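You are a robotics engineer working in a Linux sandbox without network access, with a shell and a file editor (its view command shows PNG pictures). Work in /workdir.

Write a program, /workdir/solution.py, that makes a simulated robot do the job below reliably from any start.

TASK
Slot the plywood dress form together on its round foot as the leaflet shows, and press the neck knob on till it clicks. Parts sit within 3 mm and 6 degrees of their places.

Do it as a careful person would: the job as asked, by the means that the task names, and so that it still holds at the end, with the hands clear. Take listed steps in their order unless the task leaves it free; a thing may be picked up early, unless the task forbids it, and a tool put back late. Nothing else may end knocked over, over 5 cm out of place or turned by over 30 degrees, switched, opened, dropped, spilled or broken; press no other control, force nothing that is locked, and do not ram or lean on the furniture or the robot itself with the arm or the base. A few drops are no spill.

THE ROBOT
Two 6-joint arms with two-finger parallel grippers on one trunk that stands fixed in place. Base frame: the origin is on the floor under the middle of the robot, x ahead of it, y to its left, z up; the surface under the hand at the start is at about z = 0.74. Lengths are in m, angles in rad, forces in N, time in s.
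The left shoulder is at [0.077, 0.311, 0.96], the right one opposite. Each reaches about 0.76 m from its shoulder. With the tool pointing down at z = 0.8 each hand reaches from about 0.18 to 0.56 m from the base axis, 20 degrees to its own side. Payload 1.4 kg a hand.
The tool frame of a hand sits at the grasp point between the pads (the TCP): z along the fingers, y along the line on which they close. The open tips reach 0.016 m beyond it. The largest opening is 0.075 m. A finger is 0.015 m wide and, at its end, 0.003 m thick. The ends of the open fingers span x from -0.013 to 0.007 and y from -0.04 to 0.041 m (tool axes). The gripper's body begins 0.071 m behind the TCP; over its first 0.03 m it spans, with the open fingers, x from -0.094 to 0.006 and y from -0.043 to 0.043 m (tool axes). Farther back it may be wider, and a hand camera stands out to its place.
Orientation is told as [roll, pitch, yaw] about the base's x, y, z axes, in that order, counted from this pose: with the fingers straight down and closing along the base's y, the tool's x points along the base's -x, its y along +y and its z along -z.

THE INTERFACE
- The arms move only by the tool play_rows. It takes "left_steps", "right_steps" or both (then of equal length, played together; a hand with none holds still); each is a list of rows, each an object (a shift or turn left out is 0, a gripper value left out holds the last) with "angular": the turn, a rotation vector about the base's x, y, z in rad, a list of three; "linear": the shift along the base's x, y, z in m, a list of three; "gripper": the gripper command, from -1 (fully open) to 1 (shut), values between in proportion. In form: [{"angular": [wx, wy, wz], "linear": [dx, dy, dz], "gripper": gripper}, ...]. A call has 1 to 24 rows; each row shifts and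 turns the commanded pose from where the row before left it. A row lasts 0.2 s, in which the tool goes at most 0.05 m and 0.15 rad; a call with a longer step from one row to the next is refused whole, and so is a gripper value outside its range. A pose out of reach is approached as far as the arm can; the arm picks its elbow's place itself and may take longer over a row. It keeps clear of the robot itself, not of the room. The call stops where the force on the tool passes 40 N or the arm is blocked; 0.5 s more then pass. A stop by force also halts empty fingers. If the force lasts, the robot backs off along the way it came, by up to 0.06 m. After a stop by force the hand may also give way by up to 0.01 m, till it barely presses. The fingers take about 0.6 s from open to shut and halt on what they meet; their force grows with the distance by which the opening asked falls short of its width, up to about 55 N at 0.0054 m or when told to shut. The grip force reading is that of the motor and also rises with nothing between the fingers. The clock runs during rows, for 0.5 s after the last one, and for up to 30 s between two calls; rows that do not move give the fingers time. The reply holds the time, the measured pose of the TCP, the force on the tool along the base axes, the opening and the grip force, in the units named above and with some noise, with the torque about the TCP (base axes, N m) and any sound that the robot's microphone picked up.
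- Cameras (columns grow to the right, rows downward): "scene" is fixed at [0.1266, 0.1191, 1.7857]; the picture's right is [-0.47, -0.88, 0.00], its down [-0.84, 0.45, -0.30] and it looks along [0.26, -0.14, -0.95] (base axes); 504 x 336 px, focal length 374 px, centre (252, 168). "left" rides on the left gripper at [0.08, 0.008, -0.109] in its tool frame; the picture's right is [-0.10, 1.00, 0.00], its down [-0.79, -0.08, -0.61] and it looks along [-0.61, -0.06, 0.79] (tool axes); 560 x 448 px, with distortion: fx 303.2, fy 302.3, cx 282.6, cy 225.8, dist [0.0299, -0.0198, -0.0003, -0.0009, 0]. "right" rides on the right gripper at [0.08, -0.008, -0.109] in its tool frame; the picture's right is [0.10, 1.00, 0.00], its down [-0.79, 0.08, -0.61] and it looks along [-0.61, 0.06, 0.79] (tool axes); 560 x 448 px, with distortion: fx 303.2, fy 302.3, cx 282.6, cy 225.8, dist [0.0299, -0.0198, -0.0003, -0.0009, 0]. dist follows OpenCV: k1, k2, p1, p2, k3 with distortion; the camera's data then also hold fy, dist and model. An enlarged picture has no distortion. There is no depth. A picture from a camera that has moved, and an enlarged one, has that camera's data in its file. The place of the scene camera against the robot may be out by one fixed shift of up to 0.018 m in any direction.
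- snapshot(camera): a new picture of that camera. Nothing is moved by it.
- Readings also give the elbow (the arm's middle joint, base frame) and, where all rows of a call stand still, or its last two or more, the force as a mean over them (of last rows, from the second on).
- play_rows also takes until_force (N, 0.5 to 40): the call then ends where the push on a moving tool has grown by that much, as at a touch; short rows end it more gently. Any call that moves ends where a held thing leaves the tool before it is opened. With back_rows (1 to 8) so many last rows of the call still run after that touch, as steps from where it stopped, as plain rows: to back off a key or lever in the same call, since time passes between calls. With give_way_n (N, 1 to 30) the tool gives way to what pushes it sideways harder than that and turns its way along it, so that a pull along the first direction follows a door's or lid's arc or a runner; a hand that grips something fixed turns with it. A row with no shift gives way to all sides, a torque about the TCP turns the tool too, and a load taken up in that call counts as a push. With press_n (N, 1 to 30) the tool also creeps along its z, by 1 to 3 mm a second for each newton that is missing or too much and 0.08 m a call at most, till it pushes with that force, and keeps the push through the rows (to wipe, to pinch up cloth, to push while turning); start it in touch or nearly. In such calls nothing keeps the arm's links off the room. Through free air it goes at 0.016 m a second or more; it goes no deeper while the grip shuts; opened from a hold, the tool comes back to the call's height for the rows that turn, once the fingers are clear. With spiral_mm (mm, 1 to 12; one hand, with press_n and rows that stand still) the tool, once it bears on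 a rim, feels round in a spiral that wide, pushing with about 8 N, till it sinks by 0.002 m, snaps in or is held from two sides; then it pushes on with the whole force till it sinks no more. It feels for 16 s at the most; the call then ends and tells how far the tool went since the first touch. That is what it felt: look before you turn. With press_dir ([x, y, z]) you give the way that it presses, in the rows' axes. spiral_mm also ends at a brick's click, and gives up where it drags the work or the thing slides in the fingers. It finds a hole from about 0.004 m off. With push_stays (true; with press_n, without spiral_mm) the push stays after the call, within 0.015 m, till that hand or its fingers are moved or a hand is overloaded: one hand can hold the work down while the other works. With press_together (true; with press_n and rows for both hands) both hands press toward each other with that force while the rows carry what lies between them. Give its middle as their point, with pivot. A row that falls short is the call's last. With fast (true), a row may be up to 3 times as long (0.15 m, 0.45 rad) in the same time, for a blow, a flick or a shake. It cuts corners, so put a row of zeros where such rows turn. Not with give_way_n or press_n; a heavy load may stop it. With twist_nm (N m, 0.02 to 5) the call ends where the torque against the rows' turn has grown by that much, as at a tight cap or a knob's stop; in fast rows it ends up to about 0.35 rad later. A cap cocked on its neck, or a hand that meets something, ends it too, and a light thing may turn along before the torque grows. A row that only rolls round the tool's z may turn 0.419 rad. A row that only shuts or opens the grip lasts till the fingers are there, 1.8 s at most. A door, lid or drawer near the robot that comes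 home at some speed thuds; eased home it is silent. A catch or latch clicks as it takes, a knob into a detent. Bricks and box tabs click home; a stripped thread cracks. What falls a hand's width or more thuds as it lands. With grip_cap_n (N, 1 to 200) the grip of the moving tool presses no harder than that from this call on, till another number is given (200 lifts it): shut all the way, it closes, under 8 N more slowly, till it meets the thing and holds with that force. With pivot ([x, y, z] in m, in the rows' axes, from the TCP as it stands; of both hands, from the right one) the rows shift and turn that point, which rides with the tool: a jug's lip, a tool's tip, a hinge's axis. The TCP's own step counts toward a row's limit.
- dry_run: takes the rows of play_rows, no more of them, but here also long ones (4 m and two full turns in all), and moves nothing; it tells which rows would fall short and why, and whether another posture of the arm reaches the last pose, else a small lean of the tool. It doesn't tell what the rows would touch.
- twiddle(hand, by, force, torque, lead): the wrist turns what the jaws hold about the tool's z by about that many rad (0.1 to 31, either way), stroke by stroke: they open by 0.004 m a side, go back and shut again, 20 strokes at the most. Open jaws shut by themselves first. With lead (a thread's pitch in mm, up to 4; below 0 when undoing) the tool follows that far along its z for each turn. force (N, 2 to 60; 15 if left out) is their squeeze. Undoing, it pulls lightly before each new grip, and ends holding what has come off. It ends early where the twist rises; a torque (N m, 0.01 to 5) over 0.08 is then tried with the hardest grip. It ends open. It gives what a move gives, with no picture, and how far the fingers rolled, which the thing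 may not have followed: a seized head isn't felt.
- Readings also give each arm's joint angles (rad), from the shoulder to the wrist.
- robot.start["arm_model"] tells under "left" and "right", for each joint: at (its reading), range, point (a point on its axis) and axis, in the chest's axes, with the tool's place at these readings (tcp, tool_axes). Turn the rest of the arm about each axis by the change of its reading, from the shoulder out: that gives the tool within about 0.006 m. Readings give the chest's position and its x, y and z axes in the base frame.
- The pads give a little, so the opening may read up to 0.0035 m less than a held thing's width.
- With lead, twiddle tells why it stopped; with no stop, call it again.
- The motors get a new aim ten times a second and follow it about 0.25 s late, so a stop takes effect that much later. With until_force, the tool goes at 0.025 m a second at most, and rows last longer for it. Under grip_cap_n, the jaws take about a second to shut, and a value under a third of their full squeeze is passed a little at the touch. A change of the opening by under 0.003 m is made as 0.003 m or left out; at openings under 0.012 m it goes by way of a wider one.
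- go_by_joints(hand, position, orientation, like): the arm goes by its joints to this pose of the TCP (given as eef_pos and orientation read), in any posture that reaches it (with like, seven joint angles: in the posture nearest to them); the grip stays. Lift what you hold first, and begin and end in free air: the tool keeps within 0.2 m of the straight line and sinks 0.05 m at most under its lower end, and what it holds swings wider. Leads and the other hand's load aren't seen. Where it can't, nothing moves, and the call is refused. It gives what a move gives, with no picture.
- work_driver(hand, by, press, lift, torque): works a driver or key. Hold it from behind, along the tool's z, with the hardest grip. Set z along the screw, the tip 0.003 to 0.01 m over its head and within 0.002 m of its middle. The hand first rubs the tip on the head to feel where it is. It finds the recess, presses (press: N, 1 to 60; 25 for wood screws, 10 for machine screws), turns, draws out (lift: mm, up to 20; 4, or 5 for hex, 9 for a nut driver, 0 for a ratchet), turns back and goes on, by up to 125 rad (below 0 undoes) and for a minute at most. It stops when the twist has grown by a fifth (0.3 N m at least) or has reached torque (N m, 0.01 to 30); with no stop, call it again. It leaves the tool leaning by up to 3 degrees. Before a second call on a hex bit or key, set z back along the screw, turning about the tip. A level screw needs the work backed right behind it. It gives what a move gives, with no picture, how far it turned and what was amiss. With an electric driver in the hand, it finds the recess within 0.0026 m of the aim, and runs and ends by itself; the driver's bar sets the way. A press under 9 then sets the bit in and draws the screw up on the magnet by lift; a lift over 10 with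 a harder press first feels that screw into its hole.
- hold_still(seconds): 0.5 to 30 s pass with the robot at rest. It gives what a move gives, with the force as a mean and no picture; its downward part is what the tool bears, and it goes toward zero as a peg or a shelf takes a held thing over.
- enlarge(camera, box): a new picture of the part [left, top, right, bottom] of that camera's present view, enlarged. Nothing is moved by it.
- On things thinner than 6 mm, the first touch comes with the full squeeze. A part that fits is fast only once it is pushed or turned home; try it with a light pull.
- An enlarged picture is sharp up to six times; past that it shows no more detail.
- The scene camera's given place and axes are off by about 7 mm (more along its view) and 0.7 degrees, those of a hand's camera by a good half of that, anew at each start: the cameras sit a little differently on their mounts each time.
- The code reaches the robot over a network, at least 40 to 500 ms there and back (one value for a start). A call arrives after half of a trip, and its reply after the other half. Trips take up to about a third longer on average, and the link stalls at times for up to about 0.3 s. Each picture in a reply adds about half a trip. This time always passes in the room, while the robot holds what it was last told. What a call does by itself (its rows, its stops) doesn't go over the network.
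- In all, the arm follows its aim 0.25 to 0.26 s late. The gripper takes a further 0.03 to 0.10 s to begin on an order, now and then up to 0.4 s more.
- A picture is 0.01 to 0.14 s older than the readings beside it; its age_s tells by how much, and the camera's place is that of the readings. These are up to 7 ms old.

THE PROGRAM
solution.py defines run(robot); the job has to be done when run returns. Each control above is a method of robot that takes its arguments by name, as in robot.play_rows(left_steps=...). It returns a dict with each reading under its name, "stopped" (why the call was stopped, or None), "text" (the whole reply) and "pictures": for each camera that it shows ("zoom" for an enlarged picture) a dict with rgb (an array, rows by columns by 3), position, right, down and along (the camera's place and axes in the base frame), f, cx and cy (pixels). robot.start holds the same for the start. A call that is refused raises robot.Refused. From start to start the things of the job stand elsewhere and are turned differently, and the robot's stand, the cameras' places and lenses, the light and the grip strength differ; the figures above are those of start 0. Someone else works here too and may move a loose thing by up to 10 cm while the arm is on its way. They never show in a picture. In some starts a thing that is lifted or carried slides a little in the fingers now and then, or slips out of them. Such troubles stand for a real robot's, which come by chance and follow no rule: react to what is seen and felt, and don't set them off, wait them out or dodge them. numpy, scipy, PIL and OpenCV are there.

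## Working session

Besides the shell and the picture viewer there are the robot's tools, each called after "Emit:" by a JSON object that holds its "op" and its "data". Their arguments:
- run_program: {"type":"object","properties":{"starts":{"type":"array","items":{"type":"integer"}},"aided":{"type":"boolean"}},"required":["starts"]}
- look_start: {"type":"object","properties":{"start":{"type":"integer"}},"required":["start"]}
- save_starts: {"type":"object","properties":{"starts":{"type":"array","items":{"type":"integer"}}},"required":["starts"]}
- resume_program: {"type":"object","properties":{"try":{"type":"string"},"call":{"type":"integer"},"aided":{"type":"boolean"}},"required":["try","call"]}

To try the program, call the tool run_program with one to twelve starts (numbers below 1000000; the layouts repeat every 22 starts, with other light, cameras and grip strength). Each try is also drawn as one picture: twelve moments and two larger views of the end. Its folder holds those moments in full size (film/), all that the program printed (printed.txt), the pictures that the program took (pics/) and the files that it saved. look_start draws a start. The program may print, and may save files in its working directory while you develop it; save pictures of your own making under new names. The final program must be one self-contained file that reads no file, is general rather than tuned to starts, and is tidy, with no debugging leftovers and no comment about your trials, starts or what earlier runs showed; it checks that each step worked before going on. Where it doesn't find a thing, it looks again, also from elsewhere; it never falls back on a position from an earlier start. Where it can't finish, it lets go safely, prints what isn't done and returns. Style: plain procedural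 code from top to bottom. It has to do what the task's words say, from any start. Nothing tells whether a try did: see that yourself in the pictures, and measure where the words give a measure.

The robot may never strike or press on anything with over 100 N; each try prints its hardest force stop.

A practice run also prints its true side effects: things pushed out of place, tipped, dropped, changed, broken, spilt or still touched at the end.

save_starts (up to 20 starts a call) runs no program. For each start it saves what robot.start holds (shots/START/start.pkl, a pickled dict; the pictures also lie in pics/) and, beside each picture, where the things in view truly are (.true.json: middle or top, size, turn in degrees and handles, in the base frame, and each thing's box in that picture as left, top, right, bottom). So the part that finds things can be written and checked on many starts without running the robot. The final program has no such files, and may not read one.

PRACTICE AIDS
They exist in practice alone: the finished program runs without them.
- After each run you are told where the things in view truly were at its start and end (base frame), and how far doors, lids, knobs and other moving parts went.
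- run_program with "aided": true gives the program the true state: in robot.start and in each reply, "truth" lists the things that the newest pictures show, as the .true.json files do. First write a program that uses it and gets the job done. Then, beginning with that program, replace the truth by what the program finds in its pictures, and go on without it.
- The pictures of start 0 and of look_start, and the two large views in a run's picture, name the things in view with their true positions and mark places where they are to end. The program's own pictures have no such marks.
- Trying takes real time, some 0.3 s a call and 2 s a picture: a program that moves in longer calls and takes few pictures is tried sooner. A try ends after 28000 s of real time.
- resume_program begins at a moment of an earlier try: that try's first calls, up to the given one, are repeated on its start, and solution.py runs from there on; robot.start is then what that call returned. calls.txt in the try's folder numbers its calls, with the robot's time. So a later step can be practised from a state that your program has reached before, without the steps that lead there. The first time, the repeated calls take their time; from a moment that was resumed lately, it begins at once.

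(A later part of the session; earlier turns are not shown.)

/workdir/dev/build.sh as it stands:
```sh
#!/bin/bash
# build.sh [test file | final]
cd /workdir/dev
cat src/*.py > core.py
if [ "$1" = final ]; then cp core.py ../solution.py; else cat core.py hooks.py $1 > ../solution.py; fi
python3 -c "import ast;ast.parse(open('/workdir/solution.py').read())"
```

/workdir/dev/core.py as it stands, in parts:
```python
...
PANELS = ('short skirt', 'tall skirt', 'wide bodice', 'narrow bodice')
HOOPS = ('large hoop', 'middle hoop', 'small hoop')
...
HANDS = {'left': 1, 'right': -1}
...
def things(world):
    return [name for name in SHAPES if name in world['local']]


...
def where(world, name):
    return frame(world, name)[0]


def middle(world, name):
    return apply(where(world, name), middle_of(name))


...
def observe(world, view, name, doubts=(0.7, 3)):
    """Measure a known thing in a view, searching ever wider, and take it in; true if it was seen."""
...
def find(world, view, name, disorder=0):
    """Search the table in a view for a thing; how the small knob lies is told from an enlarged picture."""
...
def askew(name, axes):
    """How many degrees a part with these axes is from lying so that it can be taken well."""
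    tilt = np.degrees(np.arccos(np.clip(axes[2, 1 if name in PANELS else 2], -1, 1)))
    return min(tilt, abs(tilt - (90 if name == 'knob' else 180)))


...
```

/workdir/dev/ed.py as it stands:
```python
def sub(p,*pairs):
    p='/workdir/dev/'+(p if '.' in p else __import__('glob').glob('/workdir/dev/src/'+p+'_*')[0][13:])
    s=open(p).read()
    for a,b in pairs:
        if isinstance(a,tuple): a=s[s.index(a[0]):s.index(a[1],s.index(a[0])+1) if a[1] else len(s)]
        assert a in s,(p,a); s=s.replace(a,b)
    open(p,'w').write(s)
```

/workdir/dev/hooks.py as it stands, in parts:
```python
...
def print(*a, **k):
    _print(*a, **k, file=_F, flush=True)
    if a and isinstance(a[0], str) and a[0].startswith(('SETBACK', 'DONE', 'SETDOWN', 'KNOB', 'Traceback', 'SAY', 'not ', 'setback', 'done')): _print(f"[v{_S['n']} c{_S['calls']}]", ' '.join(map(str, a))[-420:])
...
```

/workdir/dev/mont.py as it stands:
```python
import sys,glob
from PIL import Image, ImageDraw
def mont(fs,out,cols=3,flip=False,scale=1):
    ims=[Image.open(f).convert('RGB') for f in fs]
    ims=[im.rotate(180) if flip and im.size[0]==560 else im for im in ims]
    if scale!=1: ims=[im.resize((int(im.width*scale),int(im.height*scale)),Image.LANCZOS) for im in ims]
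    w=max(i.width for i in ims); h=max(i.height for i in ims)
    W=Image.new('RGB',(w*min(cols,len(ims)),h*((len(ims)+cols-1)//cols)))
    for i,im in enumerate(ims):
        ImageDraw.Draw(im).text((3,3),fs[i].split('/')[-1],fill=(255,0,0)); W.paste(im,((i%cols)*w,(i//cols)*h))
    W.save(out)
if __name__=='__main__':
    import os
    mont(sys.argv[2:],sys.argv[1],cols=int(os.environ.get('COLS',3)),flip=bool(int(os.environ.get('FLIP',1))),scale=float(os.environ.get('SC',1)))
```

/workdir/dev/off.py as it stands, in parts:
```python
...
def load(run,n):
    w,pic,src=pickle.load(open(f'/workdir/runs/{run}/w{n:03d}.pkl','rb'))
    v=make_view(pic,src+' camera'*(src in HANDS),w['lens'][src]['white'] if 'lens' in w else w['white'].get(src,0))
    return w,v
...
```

```bash
cd /workdir; cat dev/src/e_vision.py
```

```text
# ---------------------------------------------------------------- vision

RAIL = 0.013
TONES = np.array([(1 / 3, 1.5, 0), (1 / 3, -1.5, 1.2), (1 / 3, 0, -1.2)], np.float32)


def sample(image, pixels):
    pixels = pixels.astype(np.float32)
    return cv2.remap(image, pixels[..., 0], pixels[..., 1], cv2.INTER_LINEAR)


def white_of(picture):
    """The hue that white has in a camera, from the brightest unclipped pixels of a wide picture."""
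    rgb = picture['rgb'].reshape(-1, 3)
    levels = np.log(rgb[rgb.max(1) < 252] + 4.0)
    hues = -np.diff(levels[levels.sum(1) > np.percentile(levels.sum(1), 88)], axis=1)
    return np.clip(np.median(hues, axis=0), (-0.08, 0), (0.1, 0.17))


def make_view(picture, camera, white):
    """A picture without distortion, with its hues, its gradients and the distances from its edges."""
    rgb, f = picture['rgb'], picture['f']
    if 'dist' in picture:
        lens = np.array([[f, 0, picture['cx']], [0, picture['fy'], picture['cy']], [0, 0, 1]])
        maps = cv2.initUndistortRectifyMap(lens, picture['dist'], None, lens * [1, f / lens[1, 1], 1],
                                           rgb.shape[1::-1], cv2.CV_32F)
        rgb = cv2.remap(rgb, *maps, cv2.INTER_CUBIC, borderMode=cv2.BORDER_REPLICATE)
    levels = np.log(cv2.GaussianBlur(rgb.astype(np.float32), (0, 0), 1.2) + 4)
    hues = -np.diff(levels, axis=2) - white * np.clip((255 - rgb.max(2, keepdims=True)) / 10, 0, 1)
    smooth = cv2.GaussianBlur(rgb.astype(np.float32), (0, 0), 0.9)
    brightest = cv2.GaussianBlur(cv2.dilate(smooth, np.ones((9, 9))), (0, 0), 2) + 15
    gx, gy = (cv2.Sobel(smooth, cv2.CV_32F, *order, scale=1 / 7) / brightest @ TONES for order in ((1, 0), (0, 1)))
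    xx, xy, yy = (gx * gx).sum(2), (gx * gy).sum(2), (gy * gy).sum(2)
    angle, strength = 0.5 * np.arctan2(2 * xy, xx - yy), np.sqrt(xx + yy)
    grid, across = np.dstack(np.indices(angle.shape)[::-1]), np.dstack([np.cos(angle), np.sin(angle)])
    ahead, behind = sample(strength, grid + across), sample(strength, grid - across)
    ridge = (strength > 0.02) & (strength >= ahead) & (strength > behind)
    lines = [ridge & (np.abs(wrapped(np.degrees(angle) - 15 * k, 180)) < 17) for k in range(12)]
    distances = [cv2.distanceTransform((~line).astype(np.uint8), cv2.DIST_L2, 3) for line in lines]
    return dict(camera=camera, rgb=rgb, f=f, centre=np.array([picture['cx'], picture['cy']]) - 0.5, gx=gx, gy=gy,
                size=np.array(rgb.shape[1::-1]), hues=hues, light=levels.mean(2), distances=np.minimum(distances, 99))


def likeness(view, colour):
    """For each pixel, from 0 to 1, how well it has that colour."""
    if colour not in view:
        off = (((view['hues'] - HUES[colour][:2]) / HUES[colour][2:]) ** 2).sum(2)
        darkest = np.percentile(view['light'], 95) - 0.9 if colour == 'white' else 3.0
        view[colour] = (np.clip(4 * (view['light'] - darkest), 0, 1) / (1 + off ** 3)).astype(np.float32)
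    return view[colour]


def project(view, points):
    return points[..., :2] / np.maximum(points[..., 2:], 0.01) * view['f'] + view['centre']


def in_picture(view, points, border=4):
    pixels = project(view, points)
    return (points[..., 2] > 0.03) & (pixels > border).all(-1) & (pixels < view['size'] - 1 - border).all(-1)


def look_up(image, pixels, *layer):
    pixels = np.clip(np.round(pixels).astype(int), 0, (image.shape[-1] - 1, image.shape[-2] - 1))
    return image[(*layer, pixels[..., 1], pixels[..., 0])]


def edge_normals(T, edges, shifts=0):
    """The unit normals of edge samples in the picture, and the nearest of the twelve directions."""
    points, tangents = apply(T, edges[:, :3]) + shifts, edges[:, 3:6] @ T[:3, :3].T
    along = tangents[:, :2] * points[..., 2:] - points[..., :2] * tangents[:, 2:]
    normals = unit(along[..., ::-1] * [-1, 1])
    return normals, np.round(heading_of(normals.T).T / 15).astype(int) % 12


def nearness(view, points, directions, blur):
    """For rows of edge points, from 0 to 1, how near they lie to edges of the picture that run their way."""
    near = 1 / (1 + (look_up(view['distances'], project(view, points), directions) / blur) ** 2)
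    return np.where(in_picture(view, points, 0), near, 0.15).mean(-1)


def behind_slab(solid, points, eye, margin):
    points = points @ solid['axes']
    rays = eye @ solid['axes'] - points + 1e-9
    a, b = (solid['low'] - margin - points) / rays, (solid['high'] + margin - points) / rays
    enter, leave = np.maximum(np.minimum(a, b).max(1), 0), np.minimum(np.maximum(a, b).min(1), 1)
    hidden = enter < leave
    t = enter[hidden, None] + (leave - enter)[hidden, None] * np.linspace(0, 1, 14)
    passed = points[hidden, None] + t[..., None] * rays[hidden, None]
    hidden[hidden] = (outline_distance(solid, passed) < margin - 0.2 * MM).any(1)
    return hidden


def behind_hull(planes, points, eye, margin):
    slopes = (eye - points) @ planes[:, :3].T + 1e-9
    t = (margin - points @ planes[:, :3].T - planes[:, 3]) / slopes
    return np.where(slopes < 0, t, 0).max(1) < np.where(slopes > 0, t, 1).min(1)


def screens(world, camera, name):
    """All that may hide a thing from a camera: a test, its shape, and the camera's pose in its frame."""
    eye = where(world, camera)
    found = [(behind_slab, solid, inverse(where(world, other)) @ eye) for other in things(world)
             if other != name and other not in BOARDS for solid in SHAPES[other]['solids']]
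    return found + [(behind_hull, hull, inverse(where(world, hand)) @ eye) for hand in HANDS
                    for hull in gripper_hulls(world['reply'][hand + '_opening'])]


def in_sight(view, points, others):
    """Which of these points in the camera's frame lie in the picture and behind none of the screens."""
    shown = in_picture(view, points)
    for test, shape, eye in others:
        shown[shown] = ~test(shape, apply(eye, points[shown]), eye[:3, 3], 0.7 * MM)
    return shown


def facing(name, T, racked):
    """The edge and skin samples of a thing that look toward the camera."""
    edges, skin, eye = SHAPES[name]['edges'], SHAPES[name]['skin'], inverse(T)[:3, 3]
    rays = unit(eye - edges[:, :3])
    one, other = (rays * edges[:, 6:9]).sum(1) > 0, (rays * edges[:, 9:12]).sum(1) > 0
    edges = edges[((one != other) | one & (edges[:, 12] > 0)) & (np.abs((rays * edges[:, 3:6]).sum(1)) < 0.97)]
    skin = skin[(unit(eye - skin[:, :3]) * skin[:, 3:]).sum(1) > 0.25]
    lowest = RAIL if racked else -1
    return edges[edges[:, 2] > lowest], skin[skin[:, 2] > lowest]


def visible(view, name, T, racked, others):
    """The edge and skin samples that a view shows of a thing at this pose, and their share of the edges."""
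    edges, skin = facing(name, T, racked)
    points = np.r_[edges[:, :3] + 0.4 * MM * (edges[:, 6:9] + edges[:, 9:12]), skin[:, :3] + 0.4 * MM * skin[:, 3:]]
    shown = np.ones(len(points), bool)
    for solid in SHAPES[name]['solids']:
        shown &= ~behind_slab(solid, points, inverse(T)[:3, 3], 0)
    whole = shown[:len(edges)].sum()
    shown[shown] = in_sight(view, apply(T, points[shown]), others)
    return edges[shown[:len(edges)]], skin[shown[len(edges):]], shown[:len(edges)].sum() / max(whole, 1)


def thinned(rows, count):
    return rows[np.linspace(0, len(rows) - 1, min(len(rows), count)).astype(int)]


def best_twist(view, edges, T, covariance):
    """Draw poses from the covariance and breed the one whose edges lie best on those of the picture."""
    edges = thinned(edges, 150)
    directions, root = edge_normals(T, edges)[1], np.linalg.cholesky(covariance + 1e-12 * np.eye(6))

    def placed(draws):
        twists = draws @ root.T
        axes = T[:3, :3] @ Rotation.from_rotvec(twists[:, :3]).as_matrix()
        return (edges[:, :3] @ axes.transpose(0, 2, 1) + apply(T, twists[:, 3:])[:, None]).astype(np.float32)

    def scores(draws, blur):
        return nearness(view, placed(draws), directions, blur) - 0.004 * (draws ** 2).sum(1)

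    motion = 20 * (project(view, placed(0.05 * np.eye(6))) - project(view, placed(np.zeros((1, 6))))).reshape(6, -1)
    power, modes = np.linalg.eigh(motion @ motion.T / len(edges))
    pixels = np.sqrt(np.maximum(power, 1e-9))
    blur = max(1.5, pixels.max() / 7)
    draws = RANDOM.normal(size=(2000, 6)) @ (modes * np.minimum(1.2, pixels / blur / 2)).T
    draws[0] = 0
    draws = draws[np.r_[0, np.argsort(-scores(draws, blur))[:19]]]
    while True:
        for _ in range(2):
            steps = RANDOM.normal(size=(len(draws), 30, 6)) @ (modes * np.minimum(0.5, 0.5 * blur / pixels)).T
            steps[:, 0] = 0
            brood = draws[:, None] + steps
            marks = scores(brood.reshape(-1, 6), blur).reshape(len(draws), -1)
            draws, marks = brood[np.arange(len(draws)), marks.argmax(1)], marks.max(1)
        if blur <= 1.5:
            return root @ draws[marks.argmax()]
        draws, blur = draws[np.argsort(-marks)[:max(6, len(draws) * 2 // 3)]], max(1.5, 0.6 * blur)


def edge_offsets(view, pixels, normals, blur):
    """How far along its normal the picture's edge lies from each sample, and how sure that is."""
    steps = np.arange(-int(2.5 * blur) - 2, int(2.5 * blur) + 3)
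    places = pixels[:, None] + normals[:, None] * steps[:, None]
    gx, gy = sample(view['gx'], places), sample(view['gy'], places)
    nx, ny = normals[:, 0, None, None], normals[:, 1, None, None]
    across, along = np.linalg.norm(gx * nx + gy * ny, axis=2), np.linalg.norm(gy * nx - gx * ny, axis=2)
    before, peak, after = across[:, :-2], across[:, 1:-1], across[:, 2:]
    clean = np.maximum(peak - 1.5 * along[:, 1:-1] - 0.006, 0) * (peak > before) * (peak >= after)
    offsets = steps[1:-1] + np.clip(0.5 * (before - after) / np.minimum(before - 2 * peak + after, -1e-9), -1, 1)
    weights = clean / (clean + 0.025) * np.exp(-0.5 * (offsets / blur) ** 2)
    total = weights.sum(1)
    return (weights * offsets).sum(1) / (total + 1e-9), total / (total + 0.15)


def fit_edges(view, edges, T, twist, covariance):
    """Settle the edges on the picture's: the pose, its covariance and the share of edges borne out."""
    prior = np.linalg.inv(covariance + 1e-12 * np.eye(6))
    finest = max(0.8, 0.22 * MM * view['f'] / apply(T, edges[:, :3].mean(0))[2])
    for blur in finest * np.array([2.5, 2, 1.5, 1.2, 1, 1, 1]):
        seen = T @ from_twist(twist)
        points, normals = apply(seen, edges[:, :3]), edge_normals(seen, edges)[0]
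        slopes = np.c_[normals, -(normals * points[:, :2]).sum(1) / points[:, 2]] * view['f'] / points[:, 2:]
        slopes = slopes @ seen[:3, :3]
        H = np.c_[np.cross(edges[:, :3], slopes), slopes]
        offsets, sure = edge_offsets(view, project(view, points), normals, blur)
        weighed = H.T * sure / (1.5 * finest) ** 2
        twist = twist + np.linalg.solve(weighed @ H + prior, weighed @ offsets - prior @ twist)
    centre = edges[:, :3].mean(0)
    depth = np.r_[0, 0, 0, inverse(seen)[:3, 3] - centre] * 0.2 * MM / np.linalg.norm(edges[:, :3].std(0))
    bias = np.outer(depth, depth) + about(np.eye(4), centre, (0.2, 0.2, 0.2, 0.1, 0.1, 0.1))
    return T @ from_twist(twist), np.linalg.inv(weighed @ H + prior / 25) + bias, np.mean(sure > 0.5)


def measure(view, name, T, covariance, racked, others):
    """Match a thing in a view near this pose: how much of it shows, and how well its edges and colour are borne out."""
    edges = visible(view, name, T, racked, others)[0]
    if len(edges) < 25:
        return dict(support=0, colour=0, share=0)
    twist = best_twist(view, edges, T, covariance)
    edges, skin, share = visible(view, name, T @ from_twist(twist), racked, others)
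    if len(edges) < 25:
        return dict(support=0, colour=0, share=0)
    seen, noise, support = fit_edges(view, edges, T, twist, covariance)
    hues = look_up(likeness(view, SHAPES[name]['colour']), project(view, apply(seen, skin[:, :3])))
    colour = (hues.sum() + 3) / (len(hues) + 3)
    noise = noise + variances((0.4, 0.4, 0.3, 1.5, 1.5, 1.5)) * (name in BOARDS)
    return dict(pose=seen, noise=noise, share=share, skin=len(skin), colour=colour,
                support=support / (0.87 if name in HOOPS else 1))


def take_in(world, camera, name, match):
    """Take in a match unless it is too surprising; only a plain one may show that the thing has stirred."""
    Q, (T, D) = unrest(world, name), relative(world, camera, name)
    for hand in set(HANDS) & {world['parent'][camera]} - {world['parent'][name]}:
        Q[SLOTS[hand], SLOTS[hand]] += variances(WOBBLE) / 2
    surprise = to_twist(inverse(T) @ match['pose'])
    plain = match['share'] > 0.4 and match['support'] > 0.7 and match['colour'] > 0.2
    for stir in (0.07, 0.3, 1, 3, 10)[:5 if plain else 2]:
        P = world['P'] + stir ** 2 * Q
        if surprise @ np.linalg.solve(D @ P @ D.T + match['noise'], surprise) < 16:
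            world['P'] = P
            absorb(world, camera, name, match['pose'], match['noise'])
            return True
    return False


def elsewhere(view, name, one, other):
    """Whether two matches show a thing at different places in the picture."""
    a, b = (project(view, apply(match['pose'], SHAPES[name]['edges'][:, :3])) for match in (one, other))
    return np.linalg.norm(a - b, axis=1).mean() > 4


def observe(world, view, name, doubts=(0.7, 3)):
    """Measure a known thing in a view, searching ever wider, and take it in; true if it was seen."""
    camera, Q, matches = view['camera'], unrest(world, name), []
    (T, D), others = relative(world, camera, name), screens(world, camera, name)
    for doubt in doubts:
        match = measure(view, name, T, D @ (world['P'] + doubt ** 2 * Q) @ D.T, name in world['racked'], others)
        if match['support'] > 0.62 and all(elsewhere(view, name, match, nearer) for nearer in matches):
            matches.append(match)
        if match['support'] > 0.84 or not match['share']:
            break
    return any(take_in(world, camera, name, match) for match in sorted(matches, key=lambda match: -match['support']))


def calibrate_camera(world, hand, picture):
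    """Find where the camera sits on its hand from the outline of the open fingers."""
    view, edges = make_view(picture, hand + ' camera', 0), finger_edges(WIDEST)
    T, D = relative(world, view['camera'], hand)
    covariance = D @ world['P'] @ D.T
    seen, noise, support = fit_edges(view, edges, T, best_twist(view, edges, T, 2 * covariance), covariance)
    if support > 0.6:
        absorb(world, view['camera'], hand, seen, noise)
    return support > 0.6


def star(spot, radius):
    return spot + radius * np.r_[np.eye(3), -np.eye(3)]


def take_view(world, source, points):
    """A picture from the scene camera or a hand's, enlarged so that these points fill it."""
    lens, camera = world['lens'][source], source + ' camera' * (source in HANDS)
    size = lens['size']
    pixels = np.clip(project(lens, apply(inverse(where(world, camera)), points)), 0, size)
    span = size * np.clip((np.ptp(pixels, axis=0) / size).max(), 1 / 4.5, 1)
    corner = np.clip((pixels.min(0) + pixels.max(0) - span) / 2, 0, size - span)
    if span[0] > 0.9 * size[0]:
        picture = world['robot'].snapshot(camera=source)['pictures'][source]
    else:
        box = np.r_[corner, corner + span].tolist()
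        picture = world['robot'].enlarge(camera=source, box=box)['pictures']['zoom']
    return make_view(picture, camera, lens['white'])


def look(world, hand, names, also=(), above=0):
    """Take one picture of what these things show above a height; returns those seen in it."""
    points = np.concatenate([apply(where(world, name), thinned(SHAPES[name]['edges'], 40)[:, :3]) for name in names])
    points[:, 2] = np.maximum(points[:, 2], above)
    D = relative(world, hand + ' camera', names[0])[1]
    border = 0.009 + 2.5 * np.sqrt(np.trace((D @ world['P'] @ D.T)[3:, 3:]) / 3)
    view = take_view(world, hand, np.concatenate([star(point, border) for point in points]))
    seen = {name for name in names if observe(world, view, name, (0.7, 3, 9))}
    return seen | {name for name in also if name in things(world) and name not in names and observe(world, view, name)}
```

```bash
cd /workdir; cat dev/src/g_finding.py; cd runs; FLIP=0 COLS=3 SC=1 python3 ../dev/mont.py /tmp/m.png 033_start1026/v143.jpg 033_start1026/v144.jpg 033_start1026/v145.jpg 033_start1033/v055.jpg 033_start1033/v056.jpg 033_start52102/v085.jpg
```

```text
# ---------------------------------------------------------------- finding things

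# Spots that together show the part of the table within reach.
SPOTS = [np.array([x, y, TABLE + 0.02]) for x in (0.54, 0.38) for y in (0.05, 0.3, -0.2, -0.42)]


def rests(name, disorder):
    """The ways a thing may lie: as it was laid out (disorder 0), fallen flat (1) or leaning anyhow (2).

    Each is its axes, the height of what it lies on, its leeway in degrees and mm, and whether it stands in its rail.
    """
    yaws = [turn(Z, angle) for angle in range(0, 360, 15)]
    if name == 'foot':
        return [(R, 0, 0.05, 0.3, False) for R in yaws[:6]]
    if name in BOARDS:
        return [(turn(Z, angle), 0, 0.05, 0.3, False) for angle in range(0, 180, 10)]
    if name == 'knob':
        tipped = [R @ turn(Y, tilt) for tilt in (90, 138) for R in yaws] + [R @ turn(Y, 22) for R in yaws[::3]]
        return [(R, 4, 8, 5, False) for R in [np.eye(3), turn(Y, 180)] + tipped]
    if name in HOOPS:
        leaning = [(R @ turn(X, tilt), 4, 8, 8, False) for R in yaws for tilt in (20, 40, 60, 80)]
        return ([(np.eye(3), 16, 0.3, 0.5, False)], [(np.eye(3), 8, 8, 8, False)], leaning)[disorder]
    faces = [np.eye(3), turn(Z, 180)][:1 + (name == 'narrow bodice')]
    racked = [(R @ F, 8, 1, 0.5, True) for R in yaws[:12] for F in faces]
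    flat = [(R @ turn(X, 90) @ F, 5, 10, 8, False) for R in yaws for F in faces]
    leaning = [(R @ turn(X, tilt) @ turn(Y, roll) @ F, 4, 10, 8, False)
               for R in yaws for tilt in (5, 35, 62) for roll in range(0, 360, 20) for F in faces]
    return (racked, flat, leaning)[disorder]


def guesses_on_table(world, view, name, disorder=0):
    """For each way of lying, the place in the view where colour and outline fit best; the best ones first."""
    into, colour = inverse(where(world, view['camera'])), likeness(view, SHAPES[name]['colour'])
    step, found = max(0.0025, radius_of(name) / 10), []
    grid = np.mgrid[0.26:0.71:step, -0.6:0.6:step, 0:1].reshape(3, -1).T
    for other in things(world):
        distance = np.linalg.norm((grid - middle(world, other))[:, :2], axis=1)
        if other in BOARDS.get(name, ()):
            grid = grid[distance < 0.13]
        elif other != name and other not in BOARDS:
            grid = grid[distance > 0.4 * radius_of(other)]
    spots = apply(into, grid + Z * (TABLE + 0.014))
    reach = 2 * int(0.5 * radius_of(name) * view['f'] / np.median(np.abs(spots[:, 2]))) + 9
    coloured = look_up(cv2.dilate(colour, np.ones((reach, reach))), project(view, spots)) > 0.6
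    grid = grid[in_picture(view, spots, -20) & coloured]
    if name == 'knob':
        grid = grid[in_sight(view, apply(into, grid + Z * (TABLE + 0.018)), screens(world, view['camera'], name))]
    for axes, floor, lean, rise, racked in rests(name, disorder) if len(grid) else ():
        centre = grid.mean(0)
        T = lying(name, axes, centre + Z * (TABLE + floor * MM))
        edges, skin = facing(name, into @ T, racked)
        if len(skin) < 5:
            continue
        shifts = ((grid - centre) @ into[:3, :3].T)[:, None].astype(np.float32)
        probes = apply(into @ T, thinned(skin, 13)[:, :3]).astype(np.float32)
        hues = look_up(colour, project(view, probes + shifts)).mean(1)
        keep, edges = np.nonzero(hues > 0.4)[0], thinned(edges, 70)
        if len(keep):
            blur = max(1.5, 0.7 * step * view['f'] / (into @ T)[2, 3])
            marks = np.minimum(hues[keep], 0.8) * nearness(view, apply(into @ T, edges[:, :3]) + shifts[keep],
                                                           edge_normals(into @ T, edges, shifts[keep])[1], blur)
            found.append((marks.max(), shifted(T, grid[keep[marks.argmax()]] - centre), lean, rise, racked))
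    found.sort(key=lambda entry: -entry[0])
    return [entry[1:] for entry in found if entry[0] > 0.3]


def guesses_on_form(world, name):
    """Poses in and above a part's seat, each with its leeway; a hoop may also hang aslant."""
    seats = seats_for(world, name)[:2 if name in ('short skirt', 'narrow bodice') else 1]
    slants = [np.eye(3)] + [turn(Z, angle) @ turn(X, 22) for angle in range(0, 360, 60) if name in HOOPS]
    return [(seat @ pose(slant, Z * height), 2 + 5 * (height > 0), 2 + 6 * (height > 0), False)
            for seat in seats for slant in slants for height in np.arange(0, hover_of(name), 0.015)]


def find_in(world, view, name, guesses, least_share, least_mark):
    """Try guesses of a thing's pose against a view and take in the best; true if it was there."""
    camera, matches = view['camera'], []
    into, others = inverse(where(world, camera)), screens(world, camera, name)
    for T, lean, rise, racked in guesses:
        centre, play = apply(T, middle_of(name)), 1.5 + radius_of(name) / 12 / MM
        match = measure(view, name, into @ T, about(T, centre, (lean + 2.5, lean + 2.5, 8, play, play, rise + 4)),
                        racked, others)
        mark = match['support'] * min(1, match['colour'] / 0.7)
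        if mark > least_mark and match['share'] > least_share and match['skin'] > 10:
            matches.append((mark, match, T, about(T, centre, (lean, lean, 30, 50, 50, rise)), racked))
    if not matches:
        return False
    _, match, T, covariance, racked = max(matches, key=lambda entry: entry[0])
    put(world, name, T, None, covariance)
    absorb(world, camera, name, match['pose'], match['noise'])
    (world['racked'].add if racked else world['racked'].discard)(name)
    return True


def find(world, view, name, disorder=0):
    """Search the table in a view for a thing; how the small knob lies is told from an enlarged picture."""
    guesses, tried = guesses_on_table(world, view, name, disorder), []
    if name != 'knob':
        return find_in(world, view, name, guesses[:4 + 4 * disorder], 0.5 if name in BOARDS else 0.65,
                       0.8 if disorder else 0.7)
    for spot in (apply(guess[0], middle_of(name)) for guess in guesses):
        if len(tried) < 3 and all(np.linalg.norm(spot - other) > 0.02 for other in tried):
            tried.append(spot)
            close = take_view(world, view['camera'].split()[0], star(spot, 0.035))
            if find_in(world, close, name, guesses_on_table(world, close, name)[:12], 0.75, 0.8):
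                return True
    return False


def form(world):
    return ['foot', *world['seated']]


def find_form(world, view, stood):
    """Search a view for the foot with all that sits on it, around where it stood; true if most of it was there."""
    camera, guesses = view['camera'], []
    grid = np.mgrid[-0.12:0.121:0.004, -0.12:0.121:0.004, 0:1].reshape(3, -1).T
    shifts = (grid @ where(world, camera)[:3, :3])[:, None]
    for angle in range(-90, 90, 10):
        world['local']['foot'], marks = swivel(stood[:3, 3], angle) @ stood, -abs(angle) / 3000
        for name in form(world):
            T = relative(world, camera, name)[0]
            edges = thinned(visible(view, name, T, False, screens(world, camera, name))[0], 50)
            if len(edges):
                near = nearness(view, apply(T, edges[:, :3]) + shifts, edge_normals(T, edges, shifts)[1], 3)
                marks = marks + near / len(form(world))
        guesses.append((np.max(marks), shifted(where(world, 'foot'), grid[np.argmax(marks)])))
    for _, T in sorted(guesses, key=lambda guess: -guess[0])[:3]:
        put(world, 'foot', T, None, about(T, T[:3, 3], (0.05, 0.05, 5, 5, 5, 0.5)))
        if sum(observe(world, view, name) for name in form(world)) > 0.6 * len(form(world)):
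            return True
    world['local']['foot'] = stood
    return False


def forget(world, name):
    world['last_seen'][name] = middle(world, name)
    del world['local'][name]


def view_spot(world, source, spot, radius):
    """A view of the table round a spot, from above."""
    if source in HANDS:
        go_home(world, [other_hand(source)])
        face_spot(world, source, spot, 0.18 + radius, 50, [azimuth(source, spot) / 2])
    view = take_view(world, source, spot + np.r_[np.c_[circle(radius, 12), np.zeros(12)], [(X + Z) * radius * 0.65]])
    for name in things(world):
        observe(world, view, name)
    return view


def free_hands(world, spot):
    """The hands that hold nothing, the nearer one to a spot first."""
    return sorted((hand for hand in HANDS if not held_by(world, hand)), key=lambda hand: -HANDS[hand] * spot[1])


def likely_spot(world, name):
    """Where a thing was last seen, else amid the things that belong with it."""
    fellows = next((parts for board, parts in BOARDS.items() if name in (board, *parts)), ())
    spots = [middle(world, each) for each in fellows if each in things(world) and each not in world['seated']]
    return world['last_seen'].get(name, np.mean(spots or SPOTS[:1], axis=0))


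def table_views(world, near, radius):
    """Views round a spot and then all over the table, with every camera and never twice from the same standpoint."""
    near = np.clip(near, (0.34, -0.5, 0), (0.62, 0.5, TABLE + 0.02))
    for choice, wider in ((0, 0), (-1, 0.05)):
        for spot in [near] + sorted(SPOTS, key=lambda spot: np.linalg.norm(spot - near)):
            spot = spot + RANDOM.normal(0, (0.015, 0.03, 0)) * (1 if spot is not near else 0.4)
            for source in (free_hands(world, spot)[choice * (abs(spot[1]) < 0.25)], 'scene'):
                yield view_spot(world, source, spot, radius + wider)


def find_on_table(world, name, count=None):
    """Search so many views for a thing, starting where it is likely to be; true if it was found."""
    views = islice(table_views(world, likely_spot(world, name), max(0.13, radius_of(name))), count)
    disorders = range(3 if name in PANELS + HOOPS else 1)
    return any(find(world, view, name, disorder) for view in views for disorder in disorders)


def survey(world):
    """Look over the table with both hands' cameras, then look again for each thing that is still missing."""
    go_home(world)
    order = ('foot', 'tall skirt', 'short skirt', 'wide bodice', 'narrow bodice', *HOOPS, *BOARDS, 'knob')
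    for spot in SPOTS:
        missing = [name for name in order if name not in things(world)]
        if set(missing) <= set(BOARDS):
            break
        view = view_spot(world, free_hands(world, spot)[0], spot, 0.18)
        for name in missing:
            if name not in BOARDS or len(set(BOARDS[name]) & set(things(world))) > 1:
                find(world, view, name)
    for name in order:
        if name not in things(world):
            find_on_table(world, name, 2 if name in BOARDS else 8)


def search(world, name):
    """Look for a lost thing on the form, if it was lost there, and then on the table."""
    last = likely_spot(world, name)
    if name in SEATS and np.linalg.norm((last - middle(world, 'foot'))[:2]) < 0.08:
        for hand in free_hands(world, last):
            spot = seat_of(world, name)[:3, 3] + Z * hover_of(name) / 2
            go_home(world, [other_hand(hand)])
            face_spot(world, hand, spot, 0.3, 30, [azimuth(hand, spot)])
            view = take_view(world, hand, star(spot, 0.1))
            for each in form(world):
                observe(world, view, each)
            if find_in(world, view, name, guesses_on_form(world, name), 0.35, 0.7):
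                return
    if not find_on_table(world, name):
        raise Setback(f'the {name} cannot be found')


def search_form(world):
    """Find the foot anew after it was moved."""
    stood = where(world, 'foot')
    world['last_seen']['foot'] = stood[:3, 3]
    if not world['seated']:
        return search(world, 'foot')
    for hand in free_hands(world, stood[:3, 3]):
        spot = stood[:3, 3] + Z * 0.05
        go_home(world, [other_hand(hand)])
        face_spot(world, hand, spot, 0.42, 45, [azimuth(hand, spot)])
        if find_form(world, take_view(world, hand, star(spot, 0.18)), stood):
            return
    raise Setback('the form cannot be found')


def free_spots(world, hand, radius):
    """Bare spots of the table in front of a hand, the roomiest and handiest first."""
    spots = np.mgrid[0.35:0.52:0.04, -0.3:0.31:0.04, TABLE:1].reshape(3, -1).T
    view = view_spot(world, 'scene', spots.mean(0), 0.32)
    seen = apply(inverse(where(world, 'scene')), spots)
    bare = look_up(view['distances'].min(0), project(view, seen)) * seen[:, 2] / view['f']
    solids = surroundings(world, hand)[0]
    room = np.min([solid_distance(solid, apply(into, spots)) for into, solid, _, _ in solids], axis=0)
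    marks = np.minimum(room, radius + 0.07) + np.minimum(bare, radius + 0.02)
    return spots[np.argsort(np.abs(spots[:, 1] - 0.1 * HANDS[hand]) / 10 - marks)]


def wake_up(world):
    """Note each camera's lens and calibrate those on the hands."""
    for source in ('scene', *HANDS):
        picture = world['robot'].start['pictures'][source]
        world['lens'][source] = dict(f=picture['f'], centre=np.array([picture['cx'], picture['cy']]),
                                     size=np.array(picture['rgb'].shape[1::-1]), white=white_of(picture))
        if source in HANDS and not calibrate_camera(world, source, picture):
            print(f'the {source} camera could not be calibrated')
```

View /tmp/m.png

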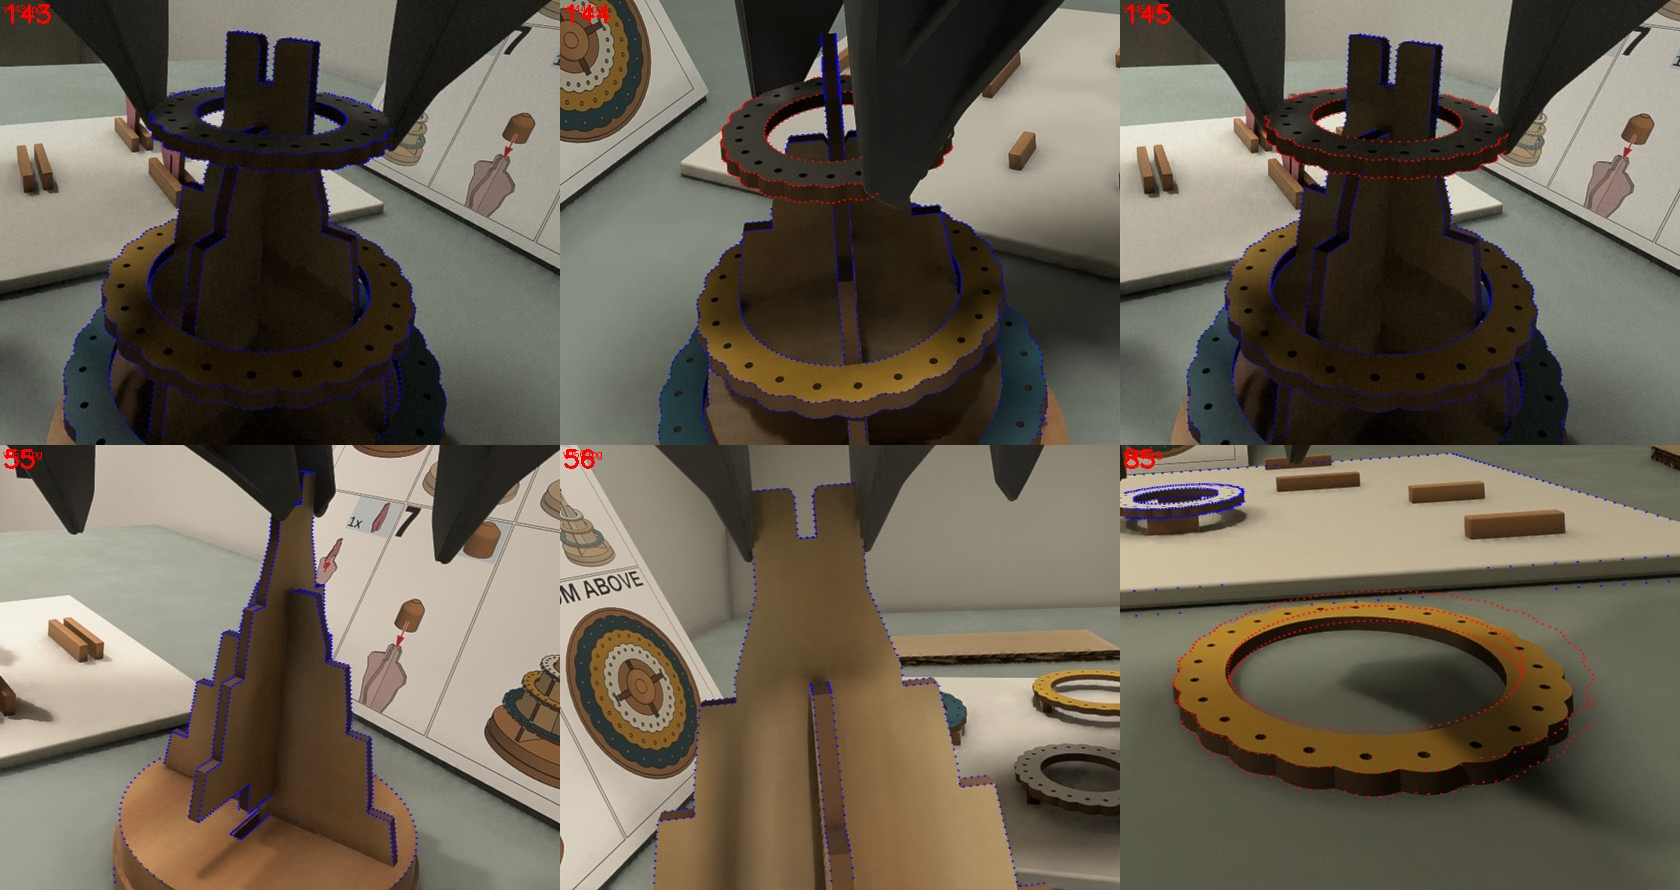

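```bash
cd /workdir/dev; cp -r src src_033; python3 - <<'E'
from ed import sub
sub('e',("""    plain = match['share'] > 0.4 and match['support'] > 0.7 and match['colour'] > 0.2
""","""    held = world['parent'][name] in HANDS
    plain = match['share'] > 0.4 and match['support'] > 0.7 and (held or match['colour'] > 0.2)
"""))
sub('g',("""    disorders = range(3 if name in PANELS + HOOPS else 1)
""","""    disorders = range(name in HOOPS and name in world['last_seen'], 3 if name in PANELS + HOOPS else 1)
"""))
E
./build.sh; diff -r src src_033; grep -h "FOUND.*hoop \[" ../runs/031_*/log.txt ../runs/033_*/log.txt | awk '{print $2,$3,$(NF-3),$(NF-2),$(NF-1),$NF}' | sort | awk '{z=$5; gsub(/\]/,"",z); if (z<755||z>761||$6>2) print}'; for s in 031_start1012 031_start1017 031_start1019 031_start1022 033_start1026; do echo $s; grep -A60 "slipped" ../runs/$s/log.txt | grep -E "slipped|FOUND|no .*hoop|PLAN|setback" | cut -c1-200; done
```

```text
diff -r src/e_vision.py src_033/e_vision.py
232,233c232
<     held = world['parent'][name] in HANDS
<     plain = match['share'] > 0.4 and match['support'] > 0.7 and (held or match['colour'] > 0.2)
---
>     plain = match['share'] > 0.4 and match['support'] > 0.7 and match['colour'] > 0.2
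diff -r src/g_finding.py src_033/g_finding.py
177c177
<     disorders = range(name in HOOPS and name in world['last_seen'], 3 if name in PANELS + HOOPS else 1)
---
>     disorders = range(3 if name in PANELS + HOOPS else 1)
large hoop -210.94 758. ] 0
large hoop -223.87 758. ] 0
large hoop 622.68 -142.29 757.75] 4
large hoop [350.98 -98.86 746.87] 5
large hoop [353.59 24.31 745.04] 1
middle hoop -222.47 758. ] 0
middle hoop -222.91 758. ] 0
middle hoop 480.12 -247.16 757.79] 3
small hoop -128. 758. ] 0
small hoop -137.42 758. ] 0
small hoop -146.05 758. ] 0
small hoop -40.23 758. ] 0
small hoop -94.9 758. ] 0
031_start1012
setback: the middle hoop slipped out of the fingers
   FOUND middle hoop [(0.98, 0.98, 1.0)] 0.2s [ 480.12 -247.16  757.79] 3
PLAN middle hoop right width 12 grip pitch 50 heading 5 tool tilt 51 part tilt 3
031_start1017
setback: the large hoop slipped out of the fingers
   FOUND large hoop [(1.02, 0.88, 1.0)] 0.2s [ 635.99 -220.43  757.59] 2
PLAN large hoop right width 12 grip pitch 40 heading -12 tool tilt 41 part tilt 2
031_start1019
setback: the large hoop slipped out of the fingers
   FOUND large hoop [(1.05, 0.96, 1.0)] 0.2s [ 622.68 -142.29  757.75] 4
PLAN large hoop right width 12 grip pitch 40 heading 4 tool tilt 40 part tilt 4
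setback: the middle hoop slipped out of the fingers
   FOUND middle hoop [(0.96, 0.94, 1.0)] 0.2s [ 485.45 -219.42  757.96] 0
PLAN middle hoop right width 12 grip pitch 50 heading 6 tool tilt 50 part tilt 0
031_start1022
setback: the middle hoop slipped out of the fingers
   FOUND middle hoop [(0.99, 0.95, 1.0)] 0.2s [ 471.83 -264.42  758.02] 0
PLAN middle hoop right width 12 grip pitch 50 heading -4 tool tilt 50 part tilt 0
033_start1026
setback: the large hoop slipped out of the fingers
   FOUND large hoop [(1.03, 0.91, 1.0)] 0.3s [347.29 -99.99 756.83] 2
PLAN large hoop left width 12 grip pitch 45 heading -1 tool tilt 47 part tilt 2
setback: the middle hoop slipped out of the fingers
   FOUND middle hoop [(0.99, 0.96, 1.0)] 0.3s [ 456.8  -266.37  758.07] 0
PLAN middle hoop right width 12 grip pitch 50 heading 3 tool tilt 50 part tilt 0
```

```bash
cd /workdir/dev; cat > refind.py <<'E'
from off import *
import re
for run in sorted(glob.glob('/workdir/runs/03[13]_*')):
    view=0
    for l in open(run+'/log.txt'):
        if l.startswith('-- view'): view=int(l.split()[2])
        m=re.match(r'\s+FOUND (\w+ hoop)',l)
        if m and view>25:
            name=m.group(1); w,v=load(run.split('/')[-1],view)
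            for n in things(w): observe(w,v,n)
            ok=find(w,v,name,1)
            print(run[-13:],view,name,l.split('s [')[-1].strip(),'->',ok,*( (middle(w,name)*1000, round(askew(name,where(w,name)[:3,:3]),1)) if ok else ()))
E
python3 refind.py
```

```text
031_start1012 84 middle hoop 480.12 -247.16  757.79] 3 -> True [ 483.18 -248.91  754.64] 6.6
031_start1017 94 large hoop 635.99 -220.43  757.59] 2 -> True [ 637.91 -221.23  754.87] 5.0
031_start1019 64 large hoop 622.68 -142.29  757.75] 4 -> True [ 622.19 -145.    757.63] 8.3
031_start1019 94 middle hoop 485.45 -219.42  757.96] 0 -> True [ 485.96 -219.26  757.26] 0.3
031_start1022 98 middle hoop 471.83 -264.42  758.02] 0 -> True [ 472.01 -264.42  757.87] 0.1
031_start1030 79 large hoop 353.59  24.31 745.04] 1 -> False
033_start1026 74 large hoop 350.98 -98.86 746.87] 5 -> True [ 350.89 -100.54  746.61] 4.5
033_start1026 79 large hoop 347.29 -99.99 756.83] 2 -> True [356.56 -98.11 746.46] 4.8
033_start1026 109 middle hoop 456.8  -266.37  758.07] 0 -> True [ 456.54 -266.39  758.53] 0.4
33_start52102 84 middle hoop 343.35 -143.82  756.58] 0 -> True [ 352.55 -141.25  742.79] 0.2
```

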